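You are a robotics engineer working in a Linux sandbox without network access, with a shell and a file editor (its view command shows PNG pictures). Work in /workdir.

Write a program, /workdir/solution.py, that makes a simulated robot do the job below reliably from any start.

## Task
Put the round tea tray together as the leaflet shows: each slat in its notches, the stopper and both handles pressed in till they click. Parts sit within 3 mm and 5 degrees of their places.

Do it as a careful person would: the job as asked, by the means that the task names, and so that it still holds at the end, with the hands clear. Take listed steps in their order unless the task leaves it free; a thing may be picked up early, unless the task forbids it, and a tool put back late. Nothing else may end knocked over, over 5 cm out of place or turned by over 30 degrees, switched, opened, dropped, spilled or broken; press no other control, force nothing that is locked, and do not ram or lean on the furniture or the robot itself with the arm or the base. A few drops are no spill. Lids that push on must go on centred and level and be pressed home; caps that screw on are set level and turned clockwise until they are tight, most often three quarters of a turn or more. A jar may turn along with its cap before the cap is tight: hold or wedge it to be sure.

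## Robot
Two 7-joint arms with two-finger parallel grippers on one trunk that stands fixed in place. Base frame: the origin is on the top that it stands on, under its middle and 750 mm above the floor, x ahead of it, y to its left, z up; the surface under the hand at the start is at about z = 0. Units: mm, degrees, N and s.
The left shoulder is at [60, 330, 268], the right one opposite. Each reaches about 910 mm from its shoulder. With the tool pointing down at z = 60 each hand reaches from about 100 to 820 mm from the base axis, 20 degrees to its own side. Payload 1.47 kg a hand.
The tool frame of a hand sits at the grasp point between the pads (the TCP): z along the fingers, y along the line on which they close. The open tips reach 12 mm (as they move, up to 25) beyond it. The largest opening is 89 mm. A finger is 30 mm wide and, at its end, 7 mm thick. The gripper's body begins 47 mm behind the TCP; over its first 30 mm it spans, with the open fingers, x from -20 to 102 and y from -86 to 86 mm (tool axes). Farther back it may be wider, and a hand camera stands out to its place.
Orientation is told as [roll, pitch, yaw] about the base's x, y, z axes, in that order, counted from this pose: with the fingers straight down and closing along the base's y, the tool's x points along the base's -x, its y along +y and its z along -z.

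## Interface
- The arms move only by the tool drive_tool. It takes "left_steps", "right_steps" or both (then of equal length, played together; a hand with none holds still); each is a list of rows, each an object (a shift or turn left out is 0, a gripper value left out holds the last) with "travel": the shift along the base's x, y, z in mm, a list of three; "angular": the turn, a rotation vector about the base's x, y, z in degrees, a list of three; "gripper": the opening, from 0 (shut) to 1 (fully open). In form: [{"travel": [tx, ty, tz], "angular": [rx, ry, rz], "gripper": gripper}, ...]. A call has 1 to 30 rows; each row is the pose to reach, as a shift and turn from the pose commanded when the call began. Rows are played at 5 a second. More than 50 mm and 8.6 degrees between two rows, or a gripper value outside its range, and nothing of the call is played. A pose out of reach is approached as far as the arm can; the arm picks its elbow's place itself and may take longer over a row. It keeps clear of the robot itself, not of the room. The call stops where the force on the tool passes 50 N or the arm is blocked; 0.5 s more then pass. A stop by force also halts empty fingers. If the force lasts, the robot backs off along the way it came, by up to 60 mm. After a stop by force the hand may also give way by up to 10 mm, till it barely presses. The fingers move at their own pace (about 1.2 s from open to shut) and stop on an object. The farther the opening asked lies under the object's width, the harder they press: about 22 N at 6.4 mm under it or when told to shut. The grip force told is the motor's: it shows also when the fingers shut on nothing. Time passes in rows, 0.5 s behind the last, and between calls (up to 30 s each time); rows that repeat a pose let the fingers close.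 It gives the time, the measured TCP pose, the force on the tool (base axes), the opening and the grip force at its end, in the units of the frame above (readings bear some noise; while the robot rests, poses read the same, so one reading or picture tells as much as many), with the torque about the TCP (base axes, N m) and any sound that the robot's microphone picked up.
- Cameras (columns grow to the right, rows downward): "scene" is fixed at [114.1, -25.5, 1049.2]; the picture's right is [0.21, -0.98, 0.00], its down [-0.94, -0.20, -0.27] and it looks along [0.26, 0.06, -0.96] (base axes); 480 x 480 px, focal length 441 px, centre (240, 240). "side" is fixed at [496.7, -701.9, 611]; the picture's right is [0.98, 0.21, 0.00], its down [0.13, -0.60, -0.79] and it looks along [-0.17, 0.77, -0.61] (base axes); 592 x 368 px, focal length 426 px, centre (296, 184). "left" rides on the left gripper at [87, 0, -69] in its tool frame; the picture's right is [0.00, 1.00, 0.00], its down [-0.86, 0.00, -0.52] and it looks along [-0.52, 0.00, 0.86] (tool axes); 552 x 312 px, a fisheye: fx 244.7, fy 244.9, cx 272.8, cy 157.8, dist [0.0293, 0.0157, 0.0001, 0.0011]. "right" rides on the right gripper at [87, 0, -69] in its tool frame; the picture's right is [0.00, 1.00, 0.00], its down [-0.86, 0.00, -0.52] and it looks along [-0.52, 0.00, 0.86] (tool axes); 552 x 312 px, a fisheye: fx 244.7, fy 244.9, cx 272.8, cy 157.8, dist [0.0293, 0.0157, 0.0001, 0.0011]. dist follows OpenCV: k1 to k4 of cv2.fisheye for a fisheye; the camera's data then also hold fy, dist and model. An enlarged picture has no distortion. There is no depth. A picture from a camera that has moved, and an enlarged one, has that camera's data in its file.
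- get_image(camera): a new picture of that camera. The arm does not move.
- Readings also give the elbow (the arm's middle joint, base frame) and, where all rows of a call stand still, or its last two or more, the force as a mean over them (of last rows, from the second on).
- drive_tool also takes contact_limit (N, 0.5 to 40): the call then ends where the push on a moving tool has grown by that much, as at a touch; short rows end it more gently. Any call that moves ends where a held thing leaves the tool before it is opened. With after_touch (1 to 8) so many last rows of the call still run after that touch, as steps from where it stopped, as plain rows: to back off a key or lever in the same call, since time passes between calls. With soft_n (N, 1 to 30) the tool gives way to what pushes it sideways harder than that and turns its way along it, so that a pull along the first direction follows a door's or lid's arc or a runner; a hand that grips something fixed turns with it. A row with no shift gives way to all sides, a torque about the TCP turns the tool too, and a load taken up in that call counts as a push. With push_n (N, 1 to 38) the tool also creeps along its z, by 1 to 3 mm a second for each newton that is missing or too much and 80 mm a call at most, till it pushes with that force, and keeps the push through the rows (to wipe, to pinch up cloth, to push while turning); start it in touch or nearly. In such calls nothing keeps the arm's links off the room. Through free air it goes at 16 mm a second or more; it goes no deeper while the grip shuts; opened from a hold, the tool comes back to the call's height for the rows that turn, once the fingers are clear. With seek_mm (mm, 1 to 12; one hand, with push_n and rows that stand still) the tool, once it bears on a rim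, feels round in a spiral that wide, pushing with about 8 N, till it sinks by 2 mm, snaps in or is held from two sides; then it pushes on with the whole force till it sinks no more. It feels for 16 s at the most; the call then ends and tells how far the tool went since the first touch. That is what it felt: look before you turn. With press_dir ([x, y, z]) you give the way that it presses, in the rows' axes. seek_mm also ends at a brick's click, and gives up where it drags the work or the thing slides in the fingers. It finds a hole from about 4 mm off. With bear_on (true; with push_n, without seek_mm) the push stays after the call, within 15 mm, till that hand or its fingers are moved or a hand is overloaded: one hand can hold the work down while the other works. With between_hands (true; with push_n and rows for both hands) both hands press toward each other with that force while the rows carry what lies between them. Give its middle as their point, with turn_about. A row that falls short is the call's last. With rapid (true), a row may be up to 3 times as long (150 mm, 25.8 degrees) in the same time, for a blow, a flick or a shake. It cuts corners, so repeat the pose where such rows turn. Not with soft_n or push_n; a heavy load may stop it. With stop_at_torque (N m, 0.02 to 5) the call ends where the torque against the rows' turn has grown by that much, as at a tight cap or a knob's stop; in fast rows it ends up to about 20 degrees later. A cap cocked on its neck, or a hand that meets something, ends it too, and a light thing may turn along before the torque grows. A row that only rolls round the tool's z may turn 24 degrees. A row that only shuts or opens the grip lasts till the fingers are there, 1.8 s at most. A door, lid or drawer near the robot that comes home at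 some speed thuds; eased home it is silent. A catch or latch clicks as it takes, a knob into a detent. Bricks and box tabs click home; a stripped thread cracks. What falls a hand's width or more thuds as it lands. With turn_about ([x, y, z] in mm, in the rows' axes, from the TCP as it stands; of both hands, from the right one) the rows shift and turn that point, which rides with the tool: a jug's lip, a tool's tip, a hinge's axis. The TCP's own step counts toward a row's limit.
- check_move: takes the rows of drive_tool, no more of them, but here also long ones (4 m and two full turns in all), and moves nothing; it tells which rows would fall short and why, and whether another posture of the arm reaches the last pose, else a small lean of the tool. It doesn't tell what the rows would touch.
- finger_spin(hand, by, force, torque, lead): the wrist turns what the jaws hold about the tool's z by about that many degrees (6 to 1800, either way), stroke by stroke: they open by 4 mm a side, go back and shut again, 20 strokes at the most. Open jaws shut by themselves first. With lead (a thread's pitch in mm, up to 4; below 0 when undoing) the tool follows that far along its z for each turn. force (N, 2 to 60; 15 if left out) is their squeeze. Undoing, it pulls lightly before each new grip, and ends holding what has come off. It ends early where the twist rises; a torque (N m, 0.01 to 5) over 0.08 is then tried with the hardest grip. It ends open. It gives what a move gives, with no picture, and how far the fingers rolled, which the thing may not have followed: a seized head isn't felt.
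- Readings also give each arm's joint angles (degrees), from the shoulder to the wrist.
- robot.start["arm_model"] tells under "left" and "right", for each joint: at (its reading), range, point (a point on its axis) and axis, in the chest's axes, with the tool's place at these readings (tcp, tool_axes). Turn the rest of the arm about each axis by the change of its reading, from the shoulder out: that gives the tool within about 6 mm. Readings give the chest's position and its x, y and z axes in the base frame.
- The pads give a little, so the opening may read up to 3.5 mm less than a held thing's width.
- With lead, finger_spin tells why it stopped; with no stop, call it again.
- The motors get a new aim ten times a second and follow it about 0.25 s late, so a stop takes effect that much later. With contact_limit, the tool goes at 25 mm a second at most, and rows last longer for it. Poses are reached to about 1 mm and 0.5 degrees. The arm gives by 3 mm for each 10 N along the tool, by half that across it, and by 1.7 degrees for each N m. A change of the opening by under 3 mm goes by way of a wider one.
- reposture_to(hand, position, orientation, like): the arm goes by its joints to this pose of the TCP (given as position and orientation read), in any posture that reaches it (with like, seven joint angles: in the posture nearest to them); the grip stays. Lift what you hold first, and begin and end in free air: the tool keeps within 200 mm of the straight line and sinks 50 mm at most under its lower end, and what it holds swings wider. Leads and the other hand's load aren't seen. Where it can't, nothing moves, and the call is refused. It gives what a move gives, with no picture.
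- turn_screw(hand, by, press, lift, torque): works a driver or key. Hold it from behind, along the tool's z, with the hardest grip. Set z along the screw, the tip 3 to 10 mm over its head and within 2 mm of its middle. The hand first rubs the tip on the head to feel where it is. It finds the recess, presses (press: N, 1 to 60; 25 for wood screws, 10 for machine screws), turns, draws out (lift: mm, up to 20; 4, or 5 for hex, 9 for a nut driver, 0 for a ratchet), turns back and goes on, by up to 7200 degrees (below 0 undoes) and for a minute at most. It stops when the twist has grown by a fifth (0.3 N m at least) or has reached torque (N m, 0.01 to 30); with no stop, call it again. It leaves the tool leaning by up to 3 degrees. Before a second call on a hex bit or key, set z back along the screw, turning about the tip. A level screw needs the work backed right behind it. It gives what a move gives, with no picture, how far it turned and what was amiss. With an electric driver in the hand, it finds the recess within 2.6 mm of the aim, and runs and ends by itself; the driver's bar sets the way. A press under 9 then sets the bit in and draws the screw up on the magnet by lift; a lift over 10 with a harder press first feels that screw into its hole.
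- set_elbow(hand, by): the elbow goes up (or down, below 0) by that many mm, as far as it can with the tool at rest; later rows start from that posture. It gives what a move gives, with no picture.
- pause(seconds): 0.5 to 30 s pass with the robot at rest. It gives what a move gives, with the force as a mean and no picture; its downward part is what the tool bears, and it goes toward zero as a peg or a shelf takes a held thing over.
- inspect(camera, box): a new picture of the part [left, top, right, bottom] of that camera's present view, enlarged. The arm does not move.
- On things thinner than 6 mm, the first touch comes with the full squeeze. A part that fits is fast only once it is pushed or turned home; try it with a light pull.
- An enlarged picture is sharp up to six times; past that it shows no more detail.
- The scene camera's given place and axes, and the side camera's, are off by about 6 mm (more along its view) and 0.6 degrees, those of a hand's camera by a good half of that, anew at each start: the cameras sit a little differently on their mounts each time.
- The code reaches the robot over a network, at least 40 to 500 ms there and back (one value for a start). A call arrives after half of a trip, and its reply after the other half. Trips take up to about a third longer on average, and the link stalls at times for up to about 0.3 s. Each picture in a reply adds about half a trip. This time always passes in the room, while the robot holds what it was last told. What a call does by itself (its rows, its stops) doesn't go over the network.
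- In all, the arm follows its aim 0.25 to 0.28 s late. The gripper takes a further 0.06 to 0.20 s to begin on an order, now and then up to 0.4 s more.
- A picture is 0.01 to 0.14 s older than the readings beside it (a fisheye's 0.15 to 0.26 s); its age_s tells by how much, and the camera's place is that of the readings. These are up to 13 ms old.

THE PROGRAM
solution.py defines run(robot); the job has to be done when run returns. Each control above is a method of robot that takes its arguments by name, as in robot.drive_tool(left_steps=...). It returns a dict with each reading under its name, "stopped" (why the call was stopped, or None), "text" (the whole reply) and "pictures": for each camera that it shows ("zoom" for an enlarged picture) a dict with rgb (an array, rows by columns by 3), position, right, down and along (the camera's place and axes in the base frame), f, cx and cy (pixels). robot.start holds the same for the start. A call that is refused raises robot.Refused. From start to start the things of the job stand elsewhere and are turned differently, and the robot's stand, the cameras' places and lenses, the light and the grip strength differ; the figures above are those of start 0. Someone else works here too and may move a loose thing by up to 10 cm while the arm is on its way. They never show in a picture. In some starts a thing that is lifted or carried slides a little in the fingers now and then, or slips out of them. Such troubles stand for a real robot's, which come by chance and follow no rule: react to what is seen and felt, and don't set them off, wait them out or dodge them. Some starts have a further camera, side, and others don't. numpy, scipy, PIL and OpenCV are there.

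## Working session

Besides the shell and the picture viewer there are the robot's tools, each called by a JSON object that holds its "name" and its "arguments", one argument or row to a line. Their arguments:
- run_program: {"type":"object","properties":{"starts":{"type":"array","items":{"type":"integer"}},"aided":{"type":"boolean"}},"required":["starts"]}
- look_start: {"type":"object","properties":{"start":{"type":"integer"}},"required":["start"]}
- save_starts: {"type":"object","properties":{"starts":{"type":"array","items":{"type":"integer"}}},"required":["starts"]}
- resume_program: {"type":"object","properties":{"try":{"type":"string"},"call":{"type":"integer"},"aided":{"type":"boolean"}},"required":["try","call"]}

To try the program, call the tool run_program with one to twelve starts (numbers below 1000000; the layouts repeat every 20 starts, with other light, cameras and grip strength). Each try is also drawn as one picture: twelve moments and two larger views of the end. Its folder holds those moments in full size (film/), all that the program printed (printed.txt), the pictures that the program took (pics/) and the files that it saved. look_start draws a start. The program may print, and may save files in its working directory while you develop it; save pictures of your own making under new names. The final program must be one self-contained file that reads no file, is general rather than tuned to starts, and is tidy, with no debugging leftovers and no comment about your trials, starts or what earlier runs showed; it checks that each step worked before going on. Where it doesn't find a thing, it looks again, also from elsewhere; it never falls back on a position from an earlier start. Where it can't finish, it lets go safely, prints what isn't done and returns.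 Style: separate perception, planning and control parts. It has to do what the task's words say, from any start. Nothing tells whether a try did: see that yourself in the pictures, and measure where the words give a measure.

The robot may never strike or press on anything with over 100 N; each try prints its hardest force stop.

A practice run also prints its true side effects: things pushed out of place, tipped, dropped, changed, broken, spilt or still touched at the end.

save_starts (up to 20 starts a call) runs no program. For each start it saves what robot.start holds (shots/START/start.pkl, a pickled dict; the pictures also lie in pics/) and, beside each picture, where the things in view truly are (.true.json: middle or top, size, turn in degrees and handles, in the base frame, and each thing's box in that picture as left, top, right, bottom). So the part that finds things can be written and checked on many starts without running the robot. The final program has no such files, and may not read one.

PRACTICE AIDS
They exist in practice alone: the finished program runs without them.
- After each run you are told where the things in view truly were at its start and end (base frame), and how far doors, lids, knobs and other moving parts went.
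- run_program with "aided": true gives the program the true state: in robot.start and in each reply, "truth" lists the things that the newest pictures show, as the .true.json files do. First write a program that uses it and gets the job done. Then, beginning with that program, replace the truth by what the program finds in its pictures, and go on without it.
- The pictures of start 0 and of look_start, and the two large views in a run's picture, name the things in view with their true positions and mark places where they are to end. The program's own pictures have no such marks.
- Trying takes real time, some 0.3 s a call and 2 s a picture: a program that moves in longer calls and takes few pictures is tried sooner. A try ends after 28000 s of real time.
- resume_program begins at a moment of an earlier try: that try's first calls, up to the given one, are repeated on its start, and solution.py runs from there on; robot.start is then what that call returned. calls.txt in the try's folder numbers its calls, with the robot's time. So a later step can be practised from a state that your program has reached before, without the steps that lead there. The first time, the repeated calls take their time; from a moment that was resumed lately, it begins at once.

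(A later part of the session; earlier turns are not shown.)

```bash
cd /workdir; cat src/45_bench* src/50_control*
```

```text
LOW_THINGS = 56.0       # the parts, the tub and their holders all stay under this height
SPARE_OPENING, LEAST_SPARE = 9.0, 3.7
BASE_SIZES = (86, 32), (74, 190)        # radius and height of the foot and the column of an arm


class Bench:
    """What is known of the table: the tub, the parts and what stands around them."""

    def __init__(self, arms, postures):
        self.arms = arms
        spans = [np.abs(arm.balls(q)[0][:, 1]) + arm.radii for arm, q in zip(arms, postures)]
        self.side = max(np.max(spans), 470)
        self.stands = [column((30, 0), 60, 900)] + [column(arm.shoulder[:2], *size) for arm in arms for size in BASE_SIZES]
        self.fixed = Terrain((-700, self.side)).at_least(280, 200).at_least(400, 550)
        self.tall, self.margin = np.empty((0, 3)), 0
        self.tub, self.loose, self.fitted = None, [], {}
        self.clutter, self.mishaps = None, []

    def take_in(self, tall, margin):
        """Replaces the cautious guess at the surroundings by the tall points that were seen."""
        known = [arm.shoulder for arm in self.arms] + [self.tub[:3, 3]]
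        self.tall = solid_points(tall[cKDTree(np.array(known)[:, :2]).query(tall[:, :2])[0] > 122])
        self.margin = margin
        self.bound()

    def bound(self):
        """Fences the table in at a wall that was seen, or else not far beyond the parts."""
        spread = np.vstack([fit.cloud for fit in self.loose]).max(0) if self.loose else np.array([520, 560])
        tall = self.tall[self.tall[:, 2] > LOW_THINGS]
        wall = tall[(tall[:, 1] > 460) & (tall[:, 0] < 520), 1]
        side = max(np.median(wall) - 12 if len(wall) else spread[1] + 55, self.side)
        spires = tall[(tall[:, 2] > 175) & (tall[:, 0] < 560) & (tall[:, 1] < 460)] + 15 * Z
        self.fixed = Terrain((-700, side)).plus([tall], self.margin).filled(71).plus([spires], 25).plus(self.stands, 2)
        self.fixed = self.fixed.at_least(400, max(spread[0] + 110, 660))

    def may_hold_parts(self, points):
        """Whether points lie on the open table, near enough to the tub and off the fitted parts."""
        taken = self.fixed.plus([fit.cloud + 99 * Z for fit in self.fitted_parts()], 3)
        near = np.linalg.norm(points[..., :2] - self.tub[:2, 3], axis=-1) < 560
        return near & (taken.clearance(points * (1, 1, 0) + (LOW_THINGS + 8) * Z) > 0)

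    def fitted_parts(self):
        return [Fit(self.tub @ T, place.shape) for place, T in self.fitted.items()]

    def covers(self, without=None):
        """Boxes round the long parts but one, for telling what they hide."""
        parts = [Fit(self.tub @ T, place.shape) for place, T in self.fitted.items() if place is not without]
        return [fit.box() for fit in parts + self.loose if fit is not without and fit.shape.long]

    def terrain(self, without=None):
        """Everything on the table but one part."""
        if self.tub is None:
            return self.fixed
        tray = [apply(self.tub, tub_skin())] + [fit.cloud for fit in self.fitted_parts()]
        return self.fixed.plus(tray, 0).plus([fit.cloud for fit in self.loose if fit is not without], 2)

    def airspace(self):
        return self.terrain().at_least(LOW_THINGS)

    def goal(self, place):
        """The pose for a part. The bearers have play along their slots, and the slats follow their notches."""
        if place.shape.kind != "slat":
            return self.tub @ place.T
        sides = np.array([BEARER_Y, -BEARER_Y])
        slats = [T[0, 3] - other.T[0, 3] + (sides - T[1, 3]) * T[0, 0] / T[1, 0]
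                 for other, T in self.fitted.items() if other.shape.kind == "slat"]
        left, right = np.mean(slats, 0) if slats else [T[0, 3] for other, T in self.fitted.items() if other.shape is BEARER]
        skew = np.clip(np.degrees((right - left) / (2 * BEARER_Y)), -3, 3)
        return self.tub @ shifted(place.T, (left + right) / 2 * X) @ spin(skew * Z)

    def rank(self, fit):
        """Lower for the loose part that is better taken first; one that lies on the tray must go first."""
        on_tray = np.linalg.norm(fit.T[:2, 3] - self.tub[:2, 3]) < TUB_RADIUS + 15
        return self.wariness(fit.T) - fit.support - 10 * on_tray

    def wariness(self, T):
        """A cost for tool poses near which something went wrong."""
        return 3.0 * sum(distance < 12 and angle < 20 for distance, angle in (gap(T, other) for other in self.mishaps))


def viewpoint(target, distance, yaw, pitch):
    """The tool pose from which the hand camera looks at a target."""
    R = tool_rotation(yaw, pitch)
    return pose(target - R @ (distance * CAMERA_MOUNT[:3, :3] @ unit((0, -0.07, 1)) + CAMERA_MOUNT[:3, 3]), R)


CLOSE_VIEWS = sorted(itertools.product(range(-140, 141, 20), (0, 20, 40, 55, -15, -30), (1, 1.25, 1.5, 1.9)),
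                     key=lambda view: (view[0] / 70) ** 2 + ((view[1] - 10) / 35) ** 2 + 6 * view[2])
ROUND_VIEWS = [(-110, 5, 1), (-55, 50, 1), (0, 0, 1), (55, 50, 1), (110, 5, 1), (55, -10, 1), (-55, -10, 1), (0, 35, 1)]


def awkwardness(arm, T):
    """From 0 to 1, how far the wrist has to roll from the middle of its range."""
    return angle_between(T[:3, 0] * (1, 1, 0), (T[:3, 3] - arm.shoulder) * (1, 1, 0)) / 180


def backed(T, distance):
    """A tool pose drawn back along the fingers."""
    return T @ pose(-distance * Z)


def hands_clear(taker, held_width, taken_width, margin=2.4):
    """Whether a second tool, at pose taker in the first one's frame, can come and take over without touching."""
    moments = [(held_width, taken_width + SPARE_OPENING, backed(taker, d)) for d in (0, 15, 40)]
    moments += [(held_width + SPARE_OPENING, taken_width, shifted(taker, d * Z)) for d in (0, 15, 40)]
    return all(gripper_boxes(first).distance(apply(T, gripper_skin(round(second)))).min() > margin
               for first, second, T in moments)


@dataclass
class Reach:
    """A tool pose, the pose in free air from which the tool goes there straight, and the posture at that."""
    T: np.ndarray
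    hover: np.ndarray
    q: np.ndarray
    grip: Grip = None
    opening: float = None


class Planner:
    """Chooses grips, and the poses for picking, passing and fitting a part."""

    def __init__(self, bench, without=None):
        self.bench, self.ground, self.air = bench, bench.terrain(without), bench.airspace()
        self.fits_in = lru_cache(None)(lambda arm, place, grip: bool(self.fitting(arm, place, inv(grip.T), grip.width)))

    def aims(self, place, held, width):
        """The tool poses that put a part, held at pose held, in its place and leave room for the fingers."""
        close = Space(None, self.ground, width + 2)
        poses = (self.bench.goal(place) @ S @ inv(held) for S in place.shape.symmetries)
        return [T for T in poses if T[2, 2] < -0.68 and close.hand_room(T) > -1.5]

    def fitting(self, arm, place, held, width):
        """How an arm fits a part that it holds, or None."""
        space = Space(arm, self.air, width, apply(held, place.shape.outline))
        for T in sorted(self.aims(place, held, width), key=lambda T: awkwardness(arm, T) + self.bench.wariness(T)):
            hover = shifted(T, max(LOW_THINGS + 8 - apply(T, space.skin)[:, 2].min(), 20) * Z)
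            q = space.posture(hover, 4, then=[T])
            if q is not None:
                return Reach(T, hover, q)
        return None

    def passings(self, giver, taker, place, held, width):
        """Yields the reaches of two arms for passing a part into a grip in which it can be fitted."""
        load = apply(held, place.shape.outline)
        space = Space(giver, self.air, width, load)
        usable = (grip for grip in place.shape.grips if grip.fits and hands_clear(held @ grip.T, width, grip.width)
                  and self.fits_in(taker, place, grip))
        for grip in itertools.islice(usable, 6):
            for T in self._meetings(giver, taker, held, held @ grip.T):
                q = space.posture(T, 15, then=[backed(T, 75)])
                if q is None:
                    continue
                theirs, other = T @ held @ grip.T, giver.obstacle(q, load)
                near = Space(taker, self.air, grip.width + SPARE_OPENING, other=other, hands_meet=True)
                far = Space(taker, self.air, grip.width + SPARE_OPENING, other=other)
                taken = near.posture(backed(theirs, 85), 10, then=[theirs])
                if taken is not None and near.hand_room(theirs) > 15 and far.clearances(taken).min() > 0:
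                    yield Reach(T, T, q), Reach(theirs, backed(theirs, 85), taken, grip, grip.width + SPARE_OPENING)
                    break

    def _meetings(self, giver, taker, held, theirs):
        """Poses for the giving tool in which both tools come from their own sides, the lower ones first."""
        across = unit(Z - theirs[:3, 2])
        down = unit(Z + theirs[:3, 2] + 0.01 * X) if theirs[2, 2] > -0.95 else X
        own = frame_from(x=across, y=down)
        toward = unit(taker.shoulder - giver.shoulder)
        options = []
        for x, z, tip, swing in itertools.product((290, 240), (130, 170, 220), (0, 30, -30, 60, -60, 90, 180), (0, 20, -20)):
            R = rot(swing * Z) @ rot(-tip * Y) @ frame_from(x=toward, y=-Z) @ own.T
            T = pose(np.array([x, self.bench.tub[1, 3] / 2, z]) - R @ held[:3, 3], R)
            options.append((z / 60 + abs(tip) / 40 + abs(swing) / 25 - x / 100 + self.bench.wariness(T), T))
        return [T for _, T in sorted(options, key=lambda option: option[0])[:40]]

    def pickings(self, arm, fit, serves, patience):
        """Yields the reaches for picking up a part in a grip that serves; gives up after some that do not."""
        ground = self.ground.plus([column(fit.T[:2, 3], 60, max(fit.cloud[:, 2].min() - 1.5, 0))], 2)
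        useless = []
        for T, grip, opening in self._holds(arm, fit):
            if grip in useless or len(useless) > patience:
                continue
            space, close = Space(arm, self.air, opening), Space(arm, ground, opening)
            hover = backed(T, max((LOW_THINGS + 8 - apply(T, space.skin)[:, 2].min()) / -T[2, 2], 45))
            clear = all(close.hand_room(blend(T, hover, share)) > -1 for share in (0, 0.2, 0.5))
            q = space.posture(hover, 4, then=[T, *self.lifting(T, fit)]) if clear else None
            if q is not None and serves(grip):
                yield Reach(T, hover, q, grip, opening)
            elif q is not None:
                useless.append(grip)

    def _holds(self, arm, fit):
        """Tool poses from above, with their grips and openings, the best first; some are tilted across the part."""
        options = []
        for grip, roll in itertools.product(fit.shape.grips, (0,) if fit.shape is STOPPER else (0, 10, -10, 18, -18)):
            pads = pose((tip_reach(grip.width) - 2) * Z)
            T = fit.T @ grip.T @ pads @ spin(roll * X) @ inv(pads)
            if T[2, 2] < -0.69:
                slant = (angle_between(T[:3, 2], -Z) / 25) ** 2 + abs(roll) / 2.5
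                cost = grip.cost + slant + awkwardness(arm, T) + self.bench.wariness(T)
                taken = Grip(inv(fit.T) @ T, grip.width, grip.cost, grip.fits) if grip.width > 40 else grip
                options += [(cost + extra, T, taken, grip.width + spare)
                            for extra, spare in ((0, SPARE_OPENING), (4, LEAST_SPARE + 1))]
        return [option[1:] for option in sorted(options, key=lambda option: option[0])]

    def picking(self, arms, fit, place):
        """An arm and its reach for a part: in a grip in which it is fitted, or else passed to the
        other arm, or else in any grip, to lay it where it is easier to take."""
        def direct(arm, grip):
            return grip.fits and self.fits_in(arm, place, grip)

        def passed(arm, grip):
            return any(self.passings(arm, arms[arm is arms[0]], place, inv(grip.T), grip.width))

        for (serves, patience), arm in itertools.product(((direct, 30), (passed, 10), (lambda *_: True, 0)), arms):
            for reach in self.pickings(arm, fit, partial(serves, arm), patience):
                return arm, reach
        raise Setback("no grip reaches it")

    def lifting(self, T, fit):
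        """The tool poses that lift a part, first drawing it out from under the tub's ear if it lies there."""
        cloud, poses = apply(inv(self.bench.tub), fit.cloud), []
        under = cloud[(np.abs(cloud[:, 0]) < 35) & (np.abs(cloud[:, 1]) > 93) & (np.abs(cloud[:, 1]) < 118)]
        if len(under) and under[:, 2].max() < TUB_HEIGHT - 9:
            outward = np.sign(under[0, 1]) * (119 - np.abs(under[:, 1]).min()) * self.bench.tub[:3, 1]
            poses = [shifted(T, 4 * Z), shifted(T, 4 * Z + outward)]
        last = poses[-1] if poses else T
        return poses + [shifted(last, max(LOW_THINGS + 8 - fit.cloud[:, 2].min(), 25) * Z)]

    def pressings(self, arm, fit):
        """Yields the reaches for pressing on a part's top with the shut finger tips."""
        top = apply(fit.T, (fit.shape.size[2] / 2) * Z)
        poses = [pose(top + tip_reach(0) * Z, tool_rotation(heading(fit.T[:, 0]) + turn)) for turn in (90, -90, 0, 180)]
        for T in sorted(poses, key=lambda T: awkwardness(arm, T) + self.bench.wariness(T)):
            hover = shifted(T, max(LOW_THINGS + 8 - top[2], 20) * Z)
            q = Space(arm, self.air, 0).posture(hover, 4, then=[shifted(T, -8 * Z)])
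            if q is not None:
                yield Reach(T, hover, q)

    def restings(self, arm, shape, held, width):
        """Yields the reaches for laying a held part down level on bare table, well away from the arms' bases."""
        axis = held[:3, 0] if abs(held[1, 2]) > 0.7 else held[:3, 2]
        lean, load = (heading(axis[[2, 0]]) + 45) % 90 - 45, apply(held, shape.outline)
        close, space = Space(arm, self.ground, width + SPARE_OPENING + 6, load), Space(arm, self.air, width, load)
        options = []
        for x, y, yaw in itertools.product(range(-175, 176, 25), range(-300, 301, 30), range(0, 360, 90)):
            R, spot = tool_rotation(yaw) @ rot(-lean * Y), self.bench.tub[:2, 3] + (x, y)
            T = pose(np.r_[spot - (R @ held[:3, 3])[:2], -(load @ R[2]).min()], R)
            if min(np.linalg.norm(spot - other.shoulder[:2]) for other in self.bench.arms) > 235:
                options.append((100 * self.bench.clutter(apply(T, load)) + awkwardness(arm, T) / 2, T))
        for _, T in sorted(options, key=lambda option: option[0]):
            hover = shifted(T, (LOW_THINGS + 8) * Z)
            q = space.posture(hover, 4, then=[T]) if close.hand_room(T) > -3 else None
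            if q is not None:
                yield Reach(T, hover, q)
# ======================================================================
# Control: the two hands
# ======================================================================

class Link:
    """The robot, with its newest readings and a count of the clicks that it has heard."""

    def __init__(self, robot):
        self.robot = robot
        self.readings, self.clicks = robot.start, 0

    def call(self, name, **arguments):
        try:
            reply = getattr(self.robot, name)(**arguments)
        except self.robot.Refused as refusal:
            raise Blocked(f"{name} was refused: {refusal}") from None
        if "left_position" in reply:
            self.readings = reply
        self.clicks += sum(str(reply.get("heard")).count(sound) for sound in ("snap", "click"))
        return reply


@dataclass
class Held:
    shape: Shape
    T: np.ndarray       # the part in the tool's frame
    width: float
    setbacks: int = 0


class Hand:
    """One arm with its gripper and its camera.

    Each move ends a little off its aim, anew each time. So moves are reckoned from the aim,
    which the rows of drive_tool count from, and not from the measured pose."""

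    GIVE = np.array([0.15, 0.15, 0.3])      # mm for each N, along the tool's axes

    def __init__(self, link, side):
        self.link, self.side = link, side
        self.arm = Arm(side, link.robot.start)
        self.lens = link.robot.start["pictures"][side]
        self.camera_error, self.held = np.zeros(6), None
        self.aim = self.T

    def _read(self, name):
        return np.array(self.link.readings[f"{self.side}_{name}"], float)

    @property
    def T(self):
        turn = Rotation.from_euler("xyz", self._read("orientation"), degrees=True)
        return pose(self._read("position"), turn.as_matrix() @ TOOL_DOWN)

    @property
    def q(self):
        return self._read("joint angles")

    @property
    def force(self):
        return self._read("wrist_force")

    @property
    def opening(self):
        return float(self._read("opening"))

    @property
    def load(self):
        return self.held and apply(self.held.T, self.held.shape.outline)

    @property
    def part(self):
        return Fit(self.T @ self.held.T, self.held.shape)

    @property
    def boxes(self):
        return gripper_boxes(self.opening).at(self.T)

    def grips(self, width):
        """Whether the fingers stand as they do on a thing of that width."""
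        return width - 4.0 < self.opening < width + 2.5

    def _arrive(self, aim):
        """Notes the aim after a move and tells that it was reached, unless the readings speak against it."""
        unloaded = self.T @ pose(-self.GIVE * (self.force @ self.T[:3, :3]))
        distance, angle = gap(aim, unloaded)
        self.aim = aim if distance < 3 and angle < 2 else unloaded
        return distance < 4 and angle < 3

    def _drive(self, rows, **options):
        return self.link.call("drive_tool", **{f"{self.side}_steps": rows}, **options)

    def line(self, T, pace=30.0, rest=1, **options):
        """Moves the tool straight to T, at most pace mm in a row; tells whether it was stopped short."""
        shift, turn = T[:3, 3] - self.aim[:3, 3], rotvec(T[:3, :3] @ self.aim[:3, :3].T)
        count = min(int(max(np.linalg.norm(shift) / pace, np.linalg.norm(turn) / 7)) + 1, 30 - rest)
        shares = np.minimum(np.arange(1, count + rest + 1) / count, 1)
        stopped = self._drive([{"travel": (s * shift).tolist(), "angular": (s * turn).tolist()} for s in shares],
                              **options)["stopped"]
        share = (self.T[:3, 3] - self.aim[:3, 3]) @ shift / max(shift @ shift, 1e-6) if stopped else 1
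        arrived = self._arrive(blend(self.aim, T, np.clip(share, 0, 1)))
        return bool(stopped) or not arrived

    def feel(self, T, pace, limit):
        """Moves straight to T but stops where the force has grown by limit; tells whether it did."""
        return self.line(T, pace, contact_limit=limit)

    def open_to(self, opening):
        self._drive([{"gripper": float(np.clip(opening / FULL_OPENING, 0, 1))}] * 2)

    def hop(self, q):
        """Goes by the joints to posture q; tells whether it got there."""
        T = self.arm.tool(q)[0]
        reply = self.link.call("reposture_to", hand=self.side, position=T[:3, 3].tolist(),
                               orientation=roll_pitch_yaw(T[:3, :3] @ TOOL_DOWN), like=q.tolist())
        self._arrive(T)
        return not reply["stopped"] and np.abs(self.q - q).max() < 25

    def travel(self, space, q):
        """Goes to posture q along a clear route."""
        route = space.route(self.q, q)
        if route is None:
            raise Blocked(f"no clear way for the {self.side} hand")
        for stop in route:
            arrived = self.hop(stop)
            self.check_hold()
            if not arrived:
                raise Setback(f"the {self.side} hand was held up")

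    def check_hold(self):
        if self.held and not self.grips(self.held.width):
            part, self.held = self.part, None
            raise Dropped(part)

    def close_on(self, shape, grip, T):
        """Shuts the fingers on a part that lies as a grip at tool pose T expects it."""
        self.open_to(0)
        if not self.grips(grip.width):
            raise Setback("the fingers did not close on it as they should")
        self.held = Held(shape, shifted(inv(grip.T), apply(inv(self.T), T[:3, 3]) * (1, 0, 1)), grip.width)

    def gauge_slat(self):
        """Tells whether a slat is held across its width or its height. The pictures give the first odds,
        and the fingers close anew till their readings, which are noisy, have settled the matter."""
        held, (_, narrow, wide) = self.held, np.rint(self.held.shape.size)
        odds = 3 if held.width == wide else -3
        for _ in range(6):
            odds += 14 * (self.opening - (narrow + wide) / 2)
            if abs(odds) > 6:
                break
            self.open_to(self.opening + LEAST_SPARE)
            self.open_to(0)
        width = wide if odds > 0 else narrow
        held.T, held.width = held.T @ spin(90 * (width != held.width) * X), width

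    def let_go(self, spare):
        """Opens the fingers by spare mm and draws them back off the part."""
        self.open_to(self.opening + spare)
        self.held = None
        self.feel(backed(self.aim, 25), 6, 6)

    def pixels(self, points):
        """Where points show in the hand camera's fisheye picture."""
        seen = apply(inv(nudged(self.T @ CAMERA_MOUNT, self.camera_error)), points)
        off = np.maximum(np.hypot(seen[:, 0], seen[:, 1]), 1e-9)
        angle = np.arctan2(off, seen[:, 2])
        bent = angle * (1 + sum(k * angle ** (2 * n + 2) for n, k in enumerate(self.lens["dist"])))
        return (self.lens["cx"], self.lens["cy"]) + seen[:, :2] * (bent / off)[:, None] * self.lens["f"]

    def look(self, points=None, shields=()):
        """An enlarged picture that takes in the points, or else the middle of the view."""
        rows, columns = self.lens["rgb"].shape[:2]
        low, high = np.array([(columns - rows) / 2, 0]), np.array([(columns + rows) / 2, rows])
        if points is not None:
            pixels = self.pixels(points)
            low = np.clip(pixels.min(0), (low[0] - 50, 0), (high[0], rows - 50))
            high = np.clip(pixels.max(0), low + 50, (high[0] + 50, rows))
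        picture = self.link.call("inspect", camera=self.side, box=[int(v) for v in (*low, *high)])["pictures"]["zoom"]
        told = pose(picture["position"], frame_from(x=picture["right"], z=picture["along"]))
        return View(picture, blend(told, self.T @ CAMERA_MOUNT, 0.5), self, [self.boxes, *shields])
```

```bash
cd /workdir; cat src/60_job*; cat dev/hooks.py; cat dev/ed.py
```

```text
# ======================================================================
# The job
# ======================================================================

ATTEMPTS = 5
# Survey stations on one side: the camera's x and y, and the x on the table at which it looks.
STATIONS = ((430, 130, 400), (470, 330, 500), (400, 330, 290))
STATION_SHIFTS = ((0, 0), (-50, -40), (30, 30))
# Waiting places of a tool, from its shoulder: ahead, outward and up.
WAITING = ((250, 0, 70), (270, 90, 130), (150, 220, 90), (300, 30, 260), (60, 280, 120))
SEATED = 2.8                    # mm above its place from which on a part has entered its seat
PRESS_FORCES = (18, 26, 34)
TOLERANCE = (2.5, 4.2)          # mm and degrees


def surroundings(fit, margin=18):
    """Points round a part, for framing it in a picture."""
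    return fit.box(margin).corners()[0]


class Team:
    """Both hands at the bench: getting about, and looking."""

    def __init__(self, robot):
        self.link = Link(robot)
        self.hands = [Hand(self.link, "right"), Hand(self.link, "left")]
        self.bench = Bench([hand.arm for hand in self.hands], [hand.q for hand in self.hands])

    def partner(self, hand):
        return self.hands[hand is self.hands[0]]

    def nearest(self, point):
        """Both hands, the one whose shoulder is nearer first."""
        return sorted(self.hands, key=lambda hand: np.linalg.norm(hand.arm.shoulder - point))

    def space(self, hand, alone=False):
        other = self.partner(hand)
        return Space(hand.arm, self.bench.airspace(), hand.opening, hand.load,
                     None if alone else other.arm.obstacle(other.q, other.load))

    def step_aside(self, hand, coming=None):
        """Sends a hand to a waiting place that is clear of the other arm, also in a posture that this is to take."""
        space, other = self.space(hand), self.partner(hand)
        future = other.arm.obstacle(other.q if coming is None else coming, other.load)
        for room, (ahead, outward, up) in itertools.product((40, 15), WAITING):
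            T = pose(hand.arm.shoulder + (ahead, np.sign(hand.arm.shoulder[1]) * outward, up), tool_rotation(180))
            there = gap(T, hand.T)[0] < 10
            q = hand.q if there else space.posture(T, 5)
            if q is not None and hand.arm.room(q, future) > room:
                return None if there else hand.travel(space, q)
        raise Blocked(f"the {hand.side} hand finds no place to wait")

    def go(self, hand, q, alone=True):
        """Takes a hand to a posture, if alone then once the other is out of its way; tells whether it got there."""
        try:
            if alone:
                self.step_aside(self.partner(hand), q)
            hand.travel(self.space(hand), q)
        except Blocked:
            return False
        return True

    def views(self, hand, points, distance, count, taken=(), options=CLOSE_VIEWS, apart=25, alone=True):
        """The pictures taken so far of some points, and more from other directions till there are count."""
        space, views, target = self.space(hand, alone), list(taken), points.mean(0)
        shields = [] if alone else [self.partner(hand).boxes]
        for yaw, pitch, farther in options:
            if len(views) >= count:
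                break
            T = viewpoint(target, distance * farther, heading(target - hand.arm.shoulder) + 180 + yaw, pitch)
            eye = (T @ CAMERA_MOUNT)[:3, 3]
            if any(angle_between(eye - target, view.T[:3, 3] - target) < apart for view in views) \
                    or self.bench.fixed.clearance(np.linspace(target, eye, 20)[5:]).min() < 0 \
                    or any(shield.hides(points, eye).mean() > 0.3 for shield in shields):
                continue
            q = space.posture(T, 10, near=hand.q)
            if q is not None and self.go(hand, q, alone):
                views.append(hand.look(points, shields))
        return views

    def survey(self, shift, stereo=False):
        """Pictures of the whole table; with stereo, three at each station from which heights can be told."""
        stations = []
        for hand, (x, y, ahead) in itertools.product(self.hands, STATIONS):
            outward = np.sign(hand.arm.shoulder[1]) * Y
            R = tool_rotation(180, 31.2 + np.degrees(np.arctan2(ahead - x, 450)))
            T = pose(np.array([x + shift[0], 0, 450]) + (y + shift[1]) * outward - R @ CAMERA_MOUNT[:3, 3], R)
            steps = [shifted(T, -40 * X), shifted(T, 40 * outward)] if stereo else []
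            q = self.space(hand, alone=True).posture(T, 5, then=steps)
            if q is not None and self.go(hand, q):
                stations.append([hand.look()])
                for step in steps:
                    hand.line(step, 45)
                    stations[-1].append(hand.look())
        return stations

    def prepare(self):
        """Finds the tub and what stands around it, calibrates both cameras on the tub, and spots the parts."""
        for hand in self.hands:
            q = hand.arm.raised(hand.q, 335)
            if q is not None:
                hand.hop(q)
        for shift in STATION_SHIFTS:
            stations = self.survey(shift, stereo=True)
            self.bench.tub = spot_tub([views[0] for views in stations]) if len(stations) > 3 else None
            if self.bench.tub is not None:
                break
        else:
            raise Setback("the tub was not found")
        self.bench.take_in(np.vstack([tall_points(views) for views in stations]), margin=14)
        for hand in self.hands:
            self.calibrate(hand)
        self.bench.take_in(np.vstack([tall_points(views) for views in stations]), margin=4)
        overview = [views[0] for views in stations]
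        self.bench.clutter = clutter_map(overview)
        self.bench.loose = spot_parts(overview, [place.shape for place in leaflet()], self.bench.may_hold_parts)
        self.bench.bound()

    def tub_outline(self):
        return apply(self.bench.tub, ring(125, 25, 16))

    def calibrate(self, hand):
        for distance in (270, 310, 250):
            views = self.views(hand, self.tub_outline(), distance, 5, options=ROUND_VIEWS, apart=15)
            fit = measure_tub(self.bench.tub, views, rough=True, calibrate=True)
            if len(views) >= 3 and fit.support > 0.55:
                hand.camera_error, self.bench.tub = fit.mount, fit.T
                return
            self.spot_tub_again()
        raise Setback(f"the {hand.side} camera could not be calibrated")

    def spot_tub_again(self):
        for shift in STATION_SHIFTS:
            T = spot_tub([views[0] for views in self.survey(shift)])
            if T is not None:
                self.bench.tub = min((T @ S for S in HALF_TURN), key=lambda T: gap(T, self.bench.tub)[1])
                return
        raise Setback("the tub was not found")

    def find_tub(self, hand, count=2, taken=(), covers=()):
        """Measures the tub anew, seeking it over the whole table if it has gone; returns the pictures."""
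        for _ in range(3):
            views = self.views(hand, self.tub_outline(), 250, count, taken, apart=35)
            fit = measure_tub(self.bench.tub, views, self.bench.covers() + list(covers), rough=True)
            if fit.support > 0.5:
                self.bench.tub = fit.T
                return views
            self.spot_tub_again()
            taken = ()
        raise Setback("the tub could not be measured")

    def find_part(self, shape, missing):
        """A closely measured part of a shape, with its pictures; missing lists all shapes not yet fitted."""
        bench, shifts = self.bench, itertools.cycle(STATION_SHIFTS)
        for _ in range(8):
            alike = [fit for fit in bench.loose if not fit.measured and {fit.shape, shape} == {BEARER, SLATS[1]}]
            known = [fit for fit in bench.loose if fit.shape is shape] or alike
            if not known:
                bench.loose = spot_parts([views[0] for views in self.survey(next(shifts))], missing, bench.may_hold_parts)
                continue
            rough, views = min(known, key=bench.rank), []
            for hand in self.nearest(rough.T[:3, 3]):
                views = self.views(hand, surroundings(rough, 22), 166 + 0.4 * rough.shape.size[0], 2, views)
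            fit = measure_part(rough, views, bench.covers(rough))
            bench.loose = [other for other in bench.loose if other is not rough] + [fit] * (fit is not None)
            if fit is None:
                bench.loose = [other for other in bench.loose if other.shape is not shape]
            elif fit.shape is shape:
                return fit, views
        raise Setback("it was not found")


class Fitter(Team):
    """Picks up the parts, passes them between the hands, and fits them."""

    def holder(self):
        return next((hand for hand in self.hands if hand.held), None)

    def pick(self, fit, views, place):
        """Picks up a measured part, and returns the hand that holds it."""
        planner, hands = Planner(self.bench, without=fit), {hand.arm: hand for hand in self.nearest(fit.T[:3, 3])}
        for _ in range(5):
            arm, reach = planner.picking(list(hands), fit, place)
            hands[arm].open_to(reach.opening)
            if self.go(hands[arm], reach.q):
                self.grasp(hands[arm], reach, fit, views, planner)
                return hands[arm]
            self.bench.mishaps.append(reach.T)
        raise Setback("no hand gets to it")

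    def grasp(self, hand, reach, fit, views, planner):
        """From above a part: makes sure that it is still there, grips it and lifts it."""
        view, covers = hand.look(surroundings(fit)), self.bench.covers(fit)
        check = fit_part(fit.shape, fit.T, [view], (7, 4, 2.5, 2, 2), rise=0.5, covers=covers)
        if check.support < 0.35 or np.linalg.norm(check.T[:2, 3] - fit.T[:2, 3]) > 3.5:
            raise Setback("it has moved")
        part = fit_part(fit.shape, fit.T, views + [view], (3, 2, 1.5, 1.5), rise=4, covers=covers).T
        T = shifted(reach.T, part[:3, 3] - fit.T[:3, 3])
        self.bench.mishaps.append(reach.T)
        if hand.feel(backed(T, 14), 10, 5) or hand.feel(T, 1.5, 3):
            if (T[:3, 3] - hand.T[:3, 3]) @ T[:3, 2] > min(3.5, fit.shape.size.min() / 3):
                raise Setback("the fingers met something on the way down")
            hand.line(backed(hand.aim, 1.2 + tip_reach(reach.grip.width) - tip_reach(reach.opening)))
        hand.close_on(fit.shape, reach.grip, T)
        if fit.shape.kind == "slat":
            hand.gauge_slat()
        self.bench.loose.remove(fit)
        for lifted in planner.lifting(hand.aim, fit):
            caught = hand.feel(lifted, 8, 8)
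            hand.check_hold()
            if caught:
                raise Setback("it caught on something")
        self.bench.mishaps.pop()

    def examine(self, hand, views):
        """Measures how a part sits in a hand; if it seems to have slid, the other hand's camera looks too."""
        hand.check_hold()
        held, tool = hand.held, hand.T
        expected = tool @ held.T
        fit = measure_held(held.shape, expected, tool, held.width, views)
        if len(views) == 1:
            firm = check_held(held.shape, expected, tool, views[0])
            if firm.support > max(0.45, fit.support - 0.1) and gap(firm.T, expected)[0] < 1.8:
                held.T = inv(tool) @ blend(expected, firm.T, 0.6)
                return
            views = self.views(self.partner(hand), surroundings(hand.part, 14), 210, 3, views, apart=35, alone=False)
            fit = measure_held(held.shape, expected, tool, held.width, views)
        if fit.support < 0.4 or len(views) < 2:
            raise Misheld("it was not made out in the fingers")
        held.T = inv(tool) @ fit.T

    def pass_over(self, giver, place):
        """Passes a part to the other hand, and returns that."""
        taker, held = self.partner(giver), giver.held
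        passings = Planner(self.bench).passings(giver.arm, taker.arm, place, held.T, held.width)
        for giving, taking in itertools.islice(passings, 4):
            taker.open_to(taking.opening)
            if self.go(giver, giving.q) and self.go(taker, taking.q, alone=False):
                break
        else:
            raise Misheld("it cannot be fitted from this grip")
        around, grip = surroundings(giver.part), taking.grip
        self.examine(giver, [giver.look(around, [taker.boxes]), taker.look(around, [giver.boxes])])
        T = min((giver.part.T @ S @ grip.T for S in held.shape.symmetries), key=lambda T: gap(T, taking.T)[1])
        if gap(T, taking.T)[1] > 20 or not hands_clear(inv(giver.T) @ T, held.width, grip.width, 1.0):
            raise Setback("it sits otherwise in the fingers than planned")
        self.bench.mishaps.append(giving.T)
        if taker.line(backed(T, 50), 15) or taker.feel(backed(T, 14), 10, 4) or taker.feel(T, 2, 3):
            raise Setback("the taking hand met something")
        giver.check_hold()
        taker.close_on(held.shape, grip, T)
        giver.let_go(SPARE_OPENING)
        giver.line(backed(giver.aim, 50), 20)
        taker.check_hold()
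        self.bench.mishaps.pop()
        return taker

    def line_up(self, hand, place):
        """Brings a part over its place and measures both there; returns the hand and its tool pose for fitting."""
        for _ in range(6):
            reach = Planner(self.bench).fitting(hand.arm, place, hand.held.T, hand.held.width)
            if reach is None:
                hand = self.pass_over(hand, place)
                continue
            if not self.go(hand, reach.q):
                self.bench.mishaps.append(reach.T)
                continue
            view = hand.look()
            self.examine(hand, [view])
            tub = measure_tub(self.bench.tub, [view], self.bench.covers() + [hand.part.box()])
            if tub.support < 0.4 or gap(tub.T, self.bench.tub)[0] > 2.5:
                self.find_tub(hand)
                continue
            self.bench.tub = blend(self.bench.tub, tub.T, 0.6)
            aims = Planner(self.bench).aims(place, hand.held.T, hand.held.width)
            T = min(aims, key=lambda T: gap(T, reach.T)[1], default=None)
            if T is not None and gap(T, reach.T)[1] < 25:
                return hand, T
        raise Misheld("it could not be lined up with its place")

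    def seat(self, hand, place, T):
        """Lowers a held part into its seat. Where it catches, it is tried again to the side to which the edge pushes."""
        def height():
            hand.check_hold()
            return hand.T[2, 3] - T[2, 3]

        hand.line(shifted(T, height() * Z), 15)
        if hand.feel(shifted(T, (place.depth + 4) * Z), 6, 4):
            hand.check_hold()
            raise Setback("it met something above its place")
        aside = np.zeros(3)
        for guess in (X, -X, Y, -Y, 0 * X):
            hand.feel(shifted(T, aside - 4 * Z), 1.0, 6)
            if height() > SEATED:
                hand.line(shifted(hand.aim, -2.5 * Z), 1.0, rest=3)
            if height() <= SEATED:
                return
            push = hand.force * (1, 1, 0)
            aside = aside + 1.2 * unit(push) if np.linalg.norm(push) > 1.3 else 1.8 * self.bench.tub[:3, :3] @ guess
            hand.line(shifted(hand.aim, (place.depth + 5 - height()) * Z), 4)
            hand.line(shifted(T, aside + (place.depth + 2.5) * Z))
        raise Setback("it did not go in")

    def press(self, hand, clicks):
        """Presses straight down, and harder each time till the count of clicks has passed the given one."""
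        for force in PRESS_FORCES:
            hand.feel(shifted(hand.aim, -(3 + 0.4 * force) * Z), 1.0, force)
            if self.link.clicks > clicks:
                return True
        return False

    def insert(self, hand, place, T):
        """Seats a part, presses it home if it is to click, and lets go; tells whether it is as fast as it should be."""
        clicks = self.link.clicks
        self.seat(hand, place, T)
        fast = not place.clicks or self.press(hand, clicks)
        if hand.force[2] > 2.5:
            hand.line(shifted(hand.aim, (hand.T[2, 3] - hand.aim[2, 3]) * Z))
        hand.let_go(LEAST_SPARE if place.shape.kind == "slat" else SPARE_OPENING)
        hand.line(shifted(hand.aim, 35 * Z), 20)
        return fast

    def press_home(self, fit):
        """Presses on a part that stands in its seat with shut finger tips; tells whether it clicked."""
        for hand in self.nearest(fit.T[:3, 3]):
            hand.open_to(0)
            for reach in Planner(self.bench).pressings(hand.arm, fit):
                if self.go(hand, reach.q):
                    clicks = self.link.clicks
                    hand.feel(shifted(reach.T, -3 * Z), 2, 4)
                    clicked = self.press(hand, clicks)
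                    hand.line(reach.hover, 15)
                    return clicked
        return False

    def judge(self, place, views):
        """A part's pose near its place, and whether it sits there."""
        goal = self.bench.tub @ place.T
        fit = measure_fitted(place.shape, goal, views, self.bench.covers(place))
        distance, angle = place.shape.error(shifted(fit.T, 0.3 * (goal - fit.T)[2, 3] * Z), goal)
        return fit, fit.support > 0.4 and distance < TOLERANCE[0] and (angle < TOLERANCE[1] or place.shape is STOPPER)

    def confirm(self, hand, place, fast):
        """Looks at a part that was let go in its place, and books it as fitted or as loose again."""
        own = Fit(self.bench.goal(place), place.shape)
        views = self.find_tub(hand, 2, [hand.look()], [own.box()])
        fit, sits = self.judge(place, views)
        if not sits:
            fit, sits = self.judge(place, self.find_tub(hand, 4, views, [own.box()]))
        distance, angle = place.shape.error(fit.T, own.T)
        if not fast and fit.support > 0.4 and distance < 8 and angle < 15:
            fast = self.press_home(fit) or sits
        if place.clicks and fast:
            self.bench.fitted[place] = place.T
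        elif sits and fast:
            self.bench.fitted[place] = inv(self.bench.tub) @ fit.T
        else:
            self.bench.loose.append(fit)
            raise Setback("it does not sit in its place")

    def put_down(self, hand):
        """Lays the held part on the table."""
        held = hand.held
        for reach in itertools.islice(Planner(self.bench).restings(hand.arm, held.shape, held.T, held.width), 6):
            if self.go(hand, reach.q):
                hand.feel(shifted(reach.T, 25 * Z), 5, 3) or hand.feel(shifted(reach.T, -8 * Z), 1.5, 3)
                self.bench.loose.append(hand.part)
                hand.let_go(SPARE_OPENING)
                hand.line(shifted(hand.aim, 50 * Z), 20)
                return

    def withdraw(self):
        """Draws both hands back into free air."""
        for hand in sorted(self.hands, key=lambda hand: hand.held is not None):
            space = self.space(hand)
            if space.clearances(hand.q).min() < 0:
                if not hand.held:
                    hand.open_to(hand.opening + LEAST_SPARE)
                    hand.feel(backed(hand.aim, 60), 8, 8)
                hand.feel(shifted(hand.aim, max(5 - space.hand_room(hand.aim), 1) * Z), 8, 8)

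    def recover(self, setback):
        """Gets ready for a new attempt; a part that is held badly, or will not go in, is laid down."""
        try:
            if isinstance(setback, Dropped):
                self.bench.loose = [fit for fit in self.bench.loose if fit.shape is not setback.part.shape]
            self.withdraw()
            hand = self.holder()
            if hand:
                hand.check_hold()
                hand.held.setbacks += 1
                if isinstance(setback, Misheld) or hand.held.setbacks > 2:
                    self.put_down(hand)
        except Dropped as dropped:
            self.recover(dropped)
        except Setback:
            self.withdraw()

    def fill(self, place, missing):
        """Fits one part; tells whether that worked."""
        for _ in range(ATTEMPTS):
            try:
                hand = self.holder() or self.pick(*self.find_part(place.shape, missing), place)
                hand, T = self.line_up(hand, place)
                self.confirm(hand, place, self.insert(hand, place, T))
                return True
            except Setback as setback:
                print(f"{place.shape.name}: {setback}")
                self.recover(setback)
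        return False

    def review(self):
        """Looks over the finished tray, and books the slats that no longer sit in their places as loose."""
        views = self.find_tub(self.hands[0], 3)
        for place in [place for place in self.bench.fitted if place.shape.kind == "slat"]:
            fit, sits = self.judge(place, views)
            if not sits:
                del self.bench.fitted[place]
                self.bench.loose.append(fit)

    def assemble(self, places):
        for _ in range(3):
            missing = [place for place in places if place not in self.bench.fitted]
            if not missing:
                return
            for index, place in enumerate(missing):
                if not self.fill(place, [place.shape for place in missing[index:]]):
                    return
            self.review()

    def finish(self):
        """Lays down what is still held, and takes both hands away from the table."""
        self.recover(Misheld())
        for hand in self.hands:
            with suppress(Setback):
                self.step_aside(hand)


def run(robot):
    fitter, places = Fitter(robot), leaflet()
    try:
        fitter.prepare()
        fitter.assemble(places)
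    except Setback as setback:
        print(f"Stopped: {setback}")
    finally:
        fitter.finish()
    missing = [place.shape.name for place in places if place not in fitter.bench.fitted]
    print(f"Not fitted: {', '.join(missing)}" if missing else "The tray is put together.")
import time, pickle, traceback, os
_T0=time.time(); _LOG=open('log.txt','w'); _N=[0]; _VIEWS=[]; _CALLS=[0]
np.set_printoptions(precision=2,suppress=True,linewidth=200)
def log(*a): print(*a,file=_LOG,flush=True)
def _pose(T): return f"{T[:3,3].round(1)} yaw {heading(T[:,0]):.1f} pitch {np.degrees(np.arcsin(T[2,0])):.1f} roll {np.degrees(np.arctan2(T[2,1],T[2,2])):.1f}"
_call=Link.call
def _logged(self,name,**k):
    try: r=_call(self,name,**k)
    except Setback as e: log('   REFUSED',name,e,k.get('hand'),np.round(k.get('position',0)),np.round(k.get('like',0)),self.readings['left_joint angles'],self.readings['right_joint angles']); raise
    _CALLS[0]+=1
    s=k.get('hand') or k.get('camera') or ('left' if 'left_steps' in k else 'right'); R=self.readings
    opts={a:b for a,b in k.items() if a not in('left_steps','right_steps','hand','position','orientation','like','camera','press_dir')}
    rows=k.get(s+'_steps'); extra={a:b for a,b in r.items() if not a.startswith(('left','right','chest','stopped in')) and 'times; it' not in a and a not in('pictures','text','truth','clock','stopped')}
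    log(f"  #{_CALLS[0]} t={R['clock']:.0f} {name[:5]} {s[0]}",(len(rows),np.round(rows[-1].get('travel',()),1),rows[0].get('gripper','')) if rows else '',opts or '',*(('->',R[s+'_position'],'F',R[s+'_wrist_force'],'o',R[s+'_opening'],'g',R[s+'_gripper_force']) if name!='inspect' else ()),(r.get('stopped') or '').replace('the force on the tool changed by as much as was asked','TOUCH').split('; the commanded')[0].replace('stopped in ','').replace(f'({s} hand)',''),extra or '')
    if r.get('stopped') and 'as much as was asked' not in r['stopped']: log('      TEXT',' | '.join(l for l in r['text'].split('\n') if not l.startswith(('left_','right_','chest','clock')))[:500])
    return r
Link.call=_logged
_vinit=View.__init__
def _vi(self,picture,T,hand,shields):
    _vinit(self,picture,T,hand,shields); self.rgb=picture['rgb']; self.n=_CALLS[0]
    self.raw=dict(f=picture['f'],cx=picture['cx'],cy=picture['cy'],rgb=cv2.imencode('.png',picture['rgb'])[1])
    os.makedirs('v',exist_ok=True)
    pickle.dump((self.raw,T,hand.side,hand.camera_error,[(s.limits,s.T) for s in shields],hand.T,hand.held and (hand.held.shape.name,hand.held.T,hand.held.width)),open(f'v/{self.n}.pkl','wb'))
View.__init__=_vi
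def _fitlog(name):
    f=globals()[name]
    def g(*a,**k):
        t=time.process_time(); r=f(*a,**k)
        views=[v for x in list(a)+list(k.values()) if isinstance(x,list) for v in x if isinstance(v,View)]
        for x in (r if isinstance(r,list) else [r]):
            log(f' {name}',[v.n for v in views],*((x.shape.name if x.shape else '',_pose(x.T),'s %.2f l %.0f'%(x.support,x.length)) if isinstance(x,Fit) else (x if x is None else _pose(x),)),'%.1fs'%(time.process_time()-t))
            if isinstance(x,Fit) and name!='spot_parts': pickle.dump((name,[v.n for v in views],x.shape and x.shape.name,x.T),_FITS); _FITS.flush()
        return r
    globals()[name]=g
_FITS=open('fits.pkl','wb')
for _n in('measure_tub','measure_part','measure_held','check_held','measure_fitted','spot_parts','spot_tub'): _fitlog(_n)
_fit_part=fit_part
def fit_part(*a,**k):
    r=_fit_part(*a,**k)
    caller=traceback.extract_stack(limit=2)[0].name
    if caller not in('<genexpr>','best_fit','check_held','<listcomp>'):
        log(' fit in',caller,[v.n for v in a[2]],r.shape.name,_pose(r.T),'s %.2f l %.0f'%(r.support,r.length),'from',_pose(a[1])); pickle.dump((caller,[v.n for v in a[2]],r.shape.name,r.T),_FITS); _FITS.flush()
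    return r
def _wrap(cls,name):
    f=getattr(cls,name)
    def g(self,*a,**k):
        d=[x.side if isinstance(x,Hand) else x.shape.name+str(x.T[:3,3].round(1)) if isinstance(x,(Place,Fit)) else f'T {_pose(x.T)} grip {x.grip and (x.grip.width,x.grip.cost,x.grip.T[:3,3].round(1))}' if isinstance(x,Reach) else _pose(x) if isinstance(x,np.ndarray) and x.shape==(4,4) else '' for x in a]
        log(f'== {name}',*d,f'[real {time.time()-_T0:.0f} cpu {time.process_time():.0f}]')
        if name=='fill': pickle.dump(dict(bench={a:b for a,b in vars(self.bench).items() if a in('tall','margin','tub','side')},loose=[(x.shape.name,x.T,x.support) for x in self.bench.loose],fitted=[T for T in self.bench.fitted.values()],cam=[h.camera_error for h in self.hands]),open(f'state_{_CALLS[0]}.pkl','wb'))
        try: r=f(self,*a,**k)
        except Setback as e: log('   SETBACK',name,type(e).__name__,e); raise
        if name=='examine': log('   held',_pose(a[0].held.T),a[0].held.width)
        return r
    setattr(cls,name,g)
for _n in('prepare','calibrate','find_tub','find_part','pick','grasp','examine','pass_over','line_up','insert','confirm','recover','fill','press_home','put_down','review','survey','finish'):
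    if hasattr(Fitter,_n): _wrap(Fitter,_n)
_run=run
def run(robot):
    try: _run(robot)
    except Exception: log(traceback.format_exc()); print(traceback.format_exc()[-600:])
    print('calls',_CALLS[0],'real %.0f cpu %.0f'%(time.time()-_T0,time.process_time()))
def sub(fn,a,b,n=1):
    s=open(fn).read(); assert s.count(a)>=1,(fn,a); assert n==0 or s.count(a)==n,(fn,a,s.count(a)); open(fn,'w').write(s.replace(a,b))
def between(fn,a,b,new):
    s=open(fn).read(); assert s.count(a)==1,(fn,a,s.count(a)); i=s.index(a); j=s.index(b,i+1) if b else len(s); open(fn,'w').write(s[:i]+new+s[j:])
H,G,S,P,L,B,C,J=['/workdir/src/'+x+'.py' for x in('00_head','10_geometry','20_shapes','30_perception','40_planning','45_bench','50_control','60_job')]
```

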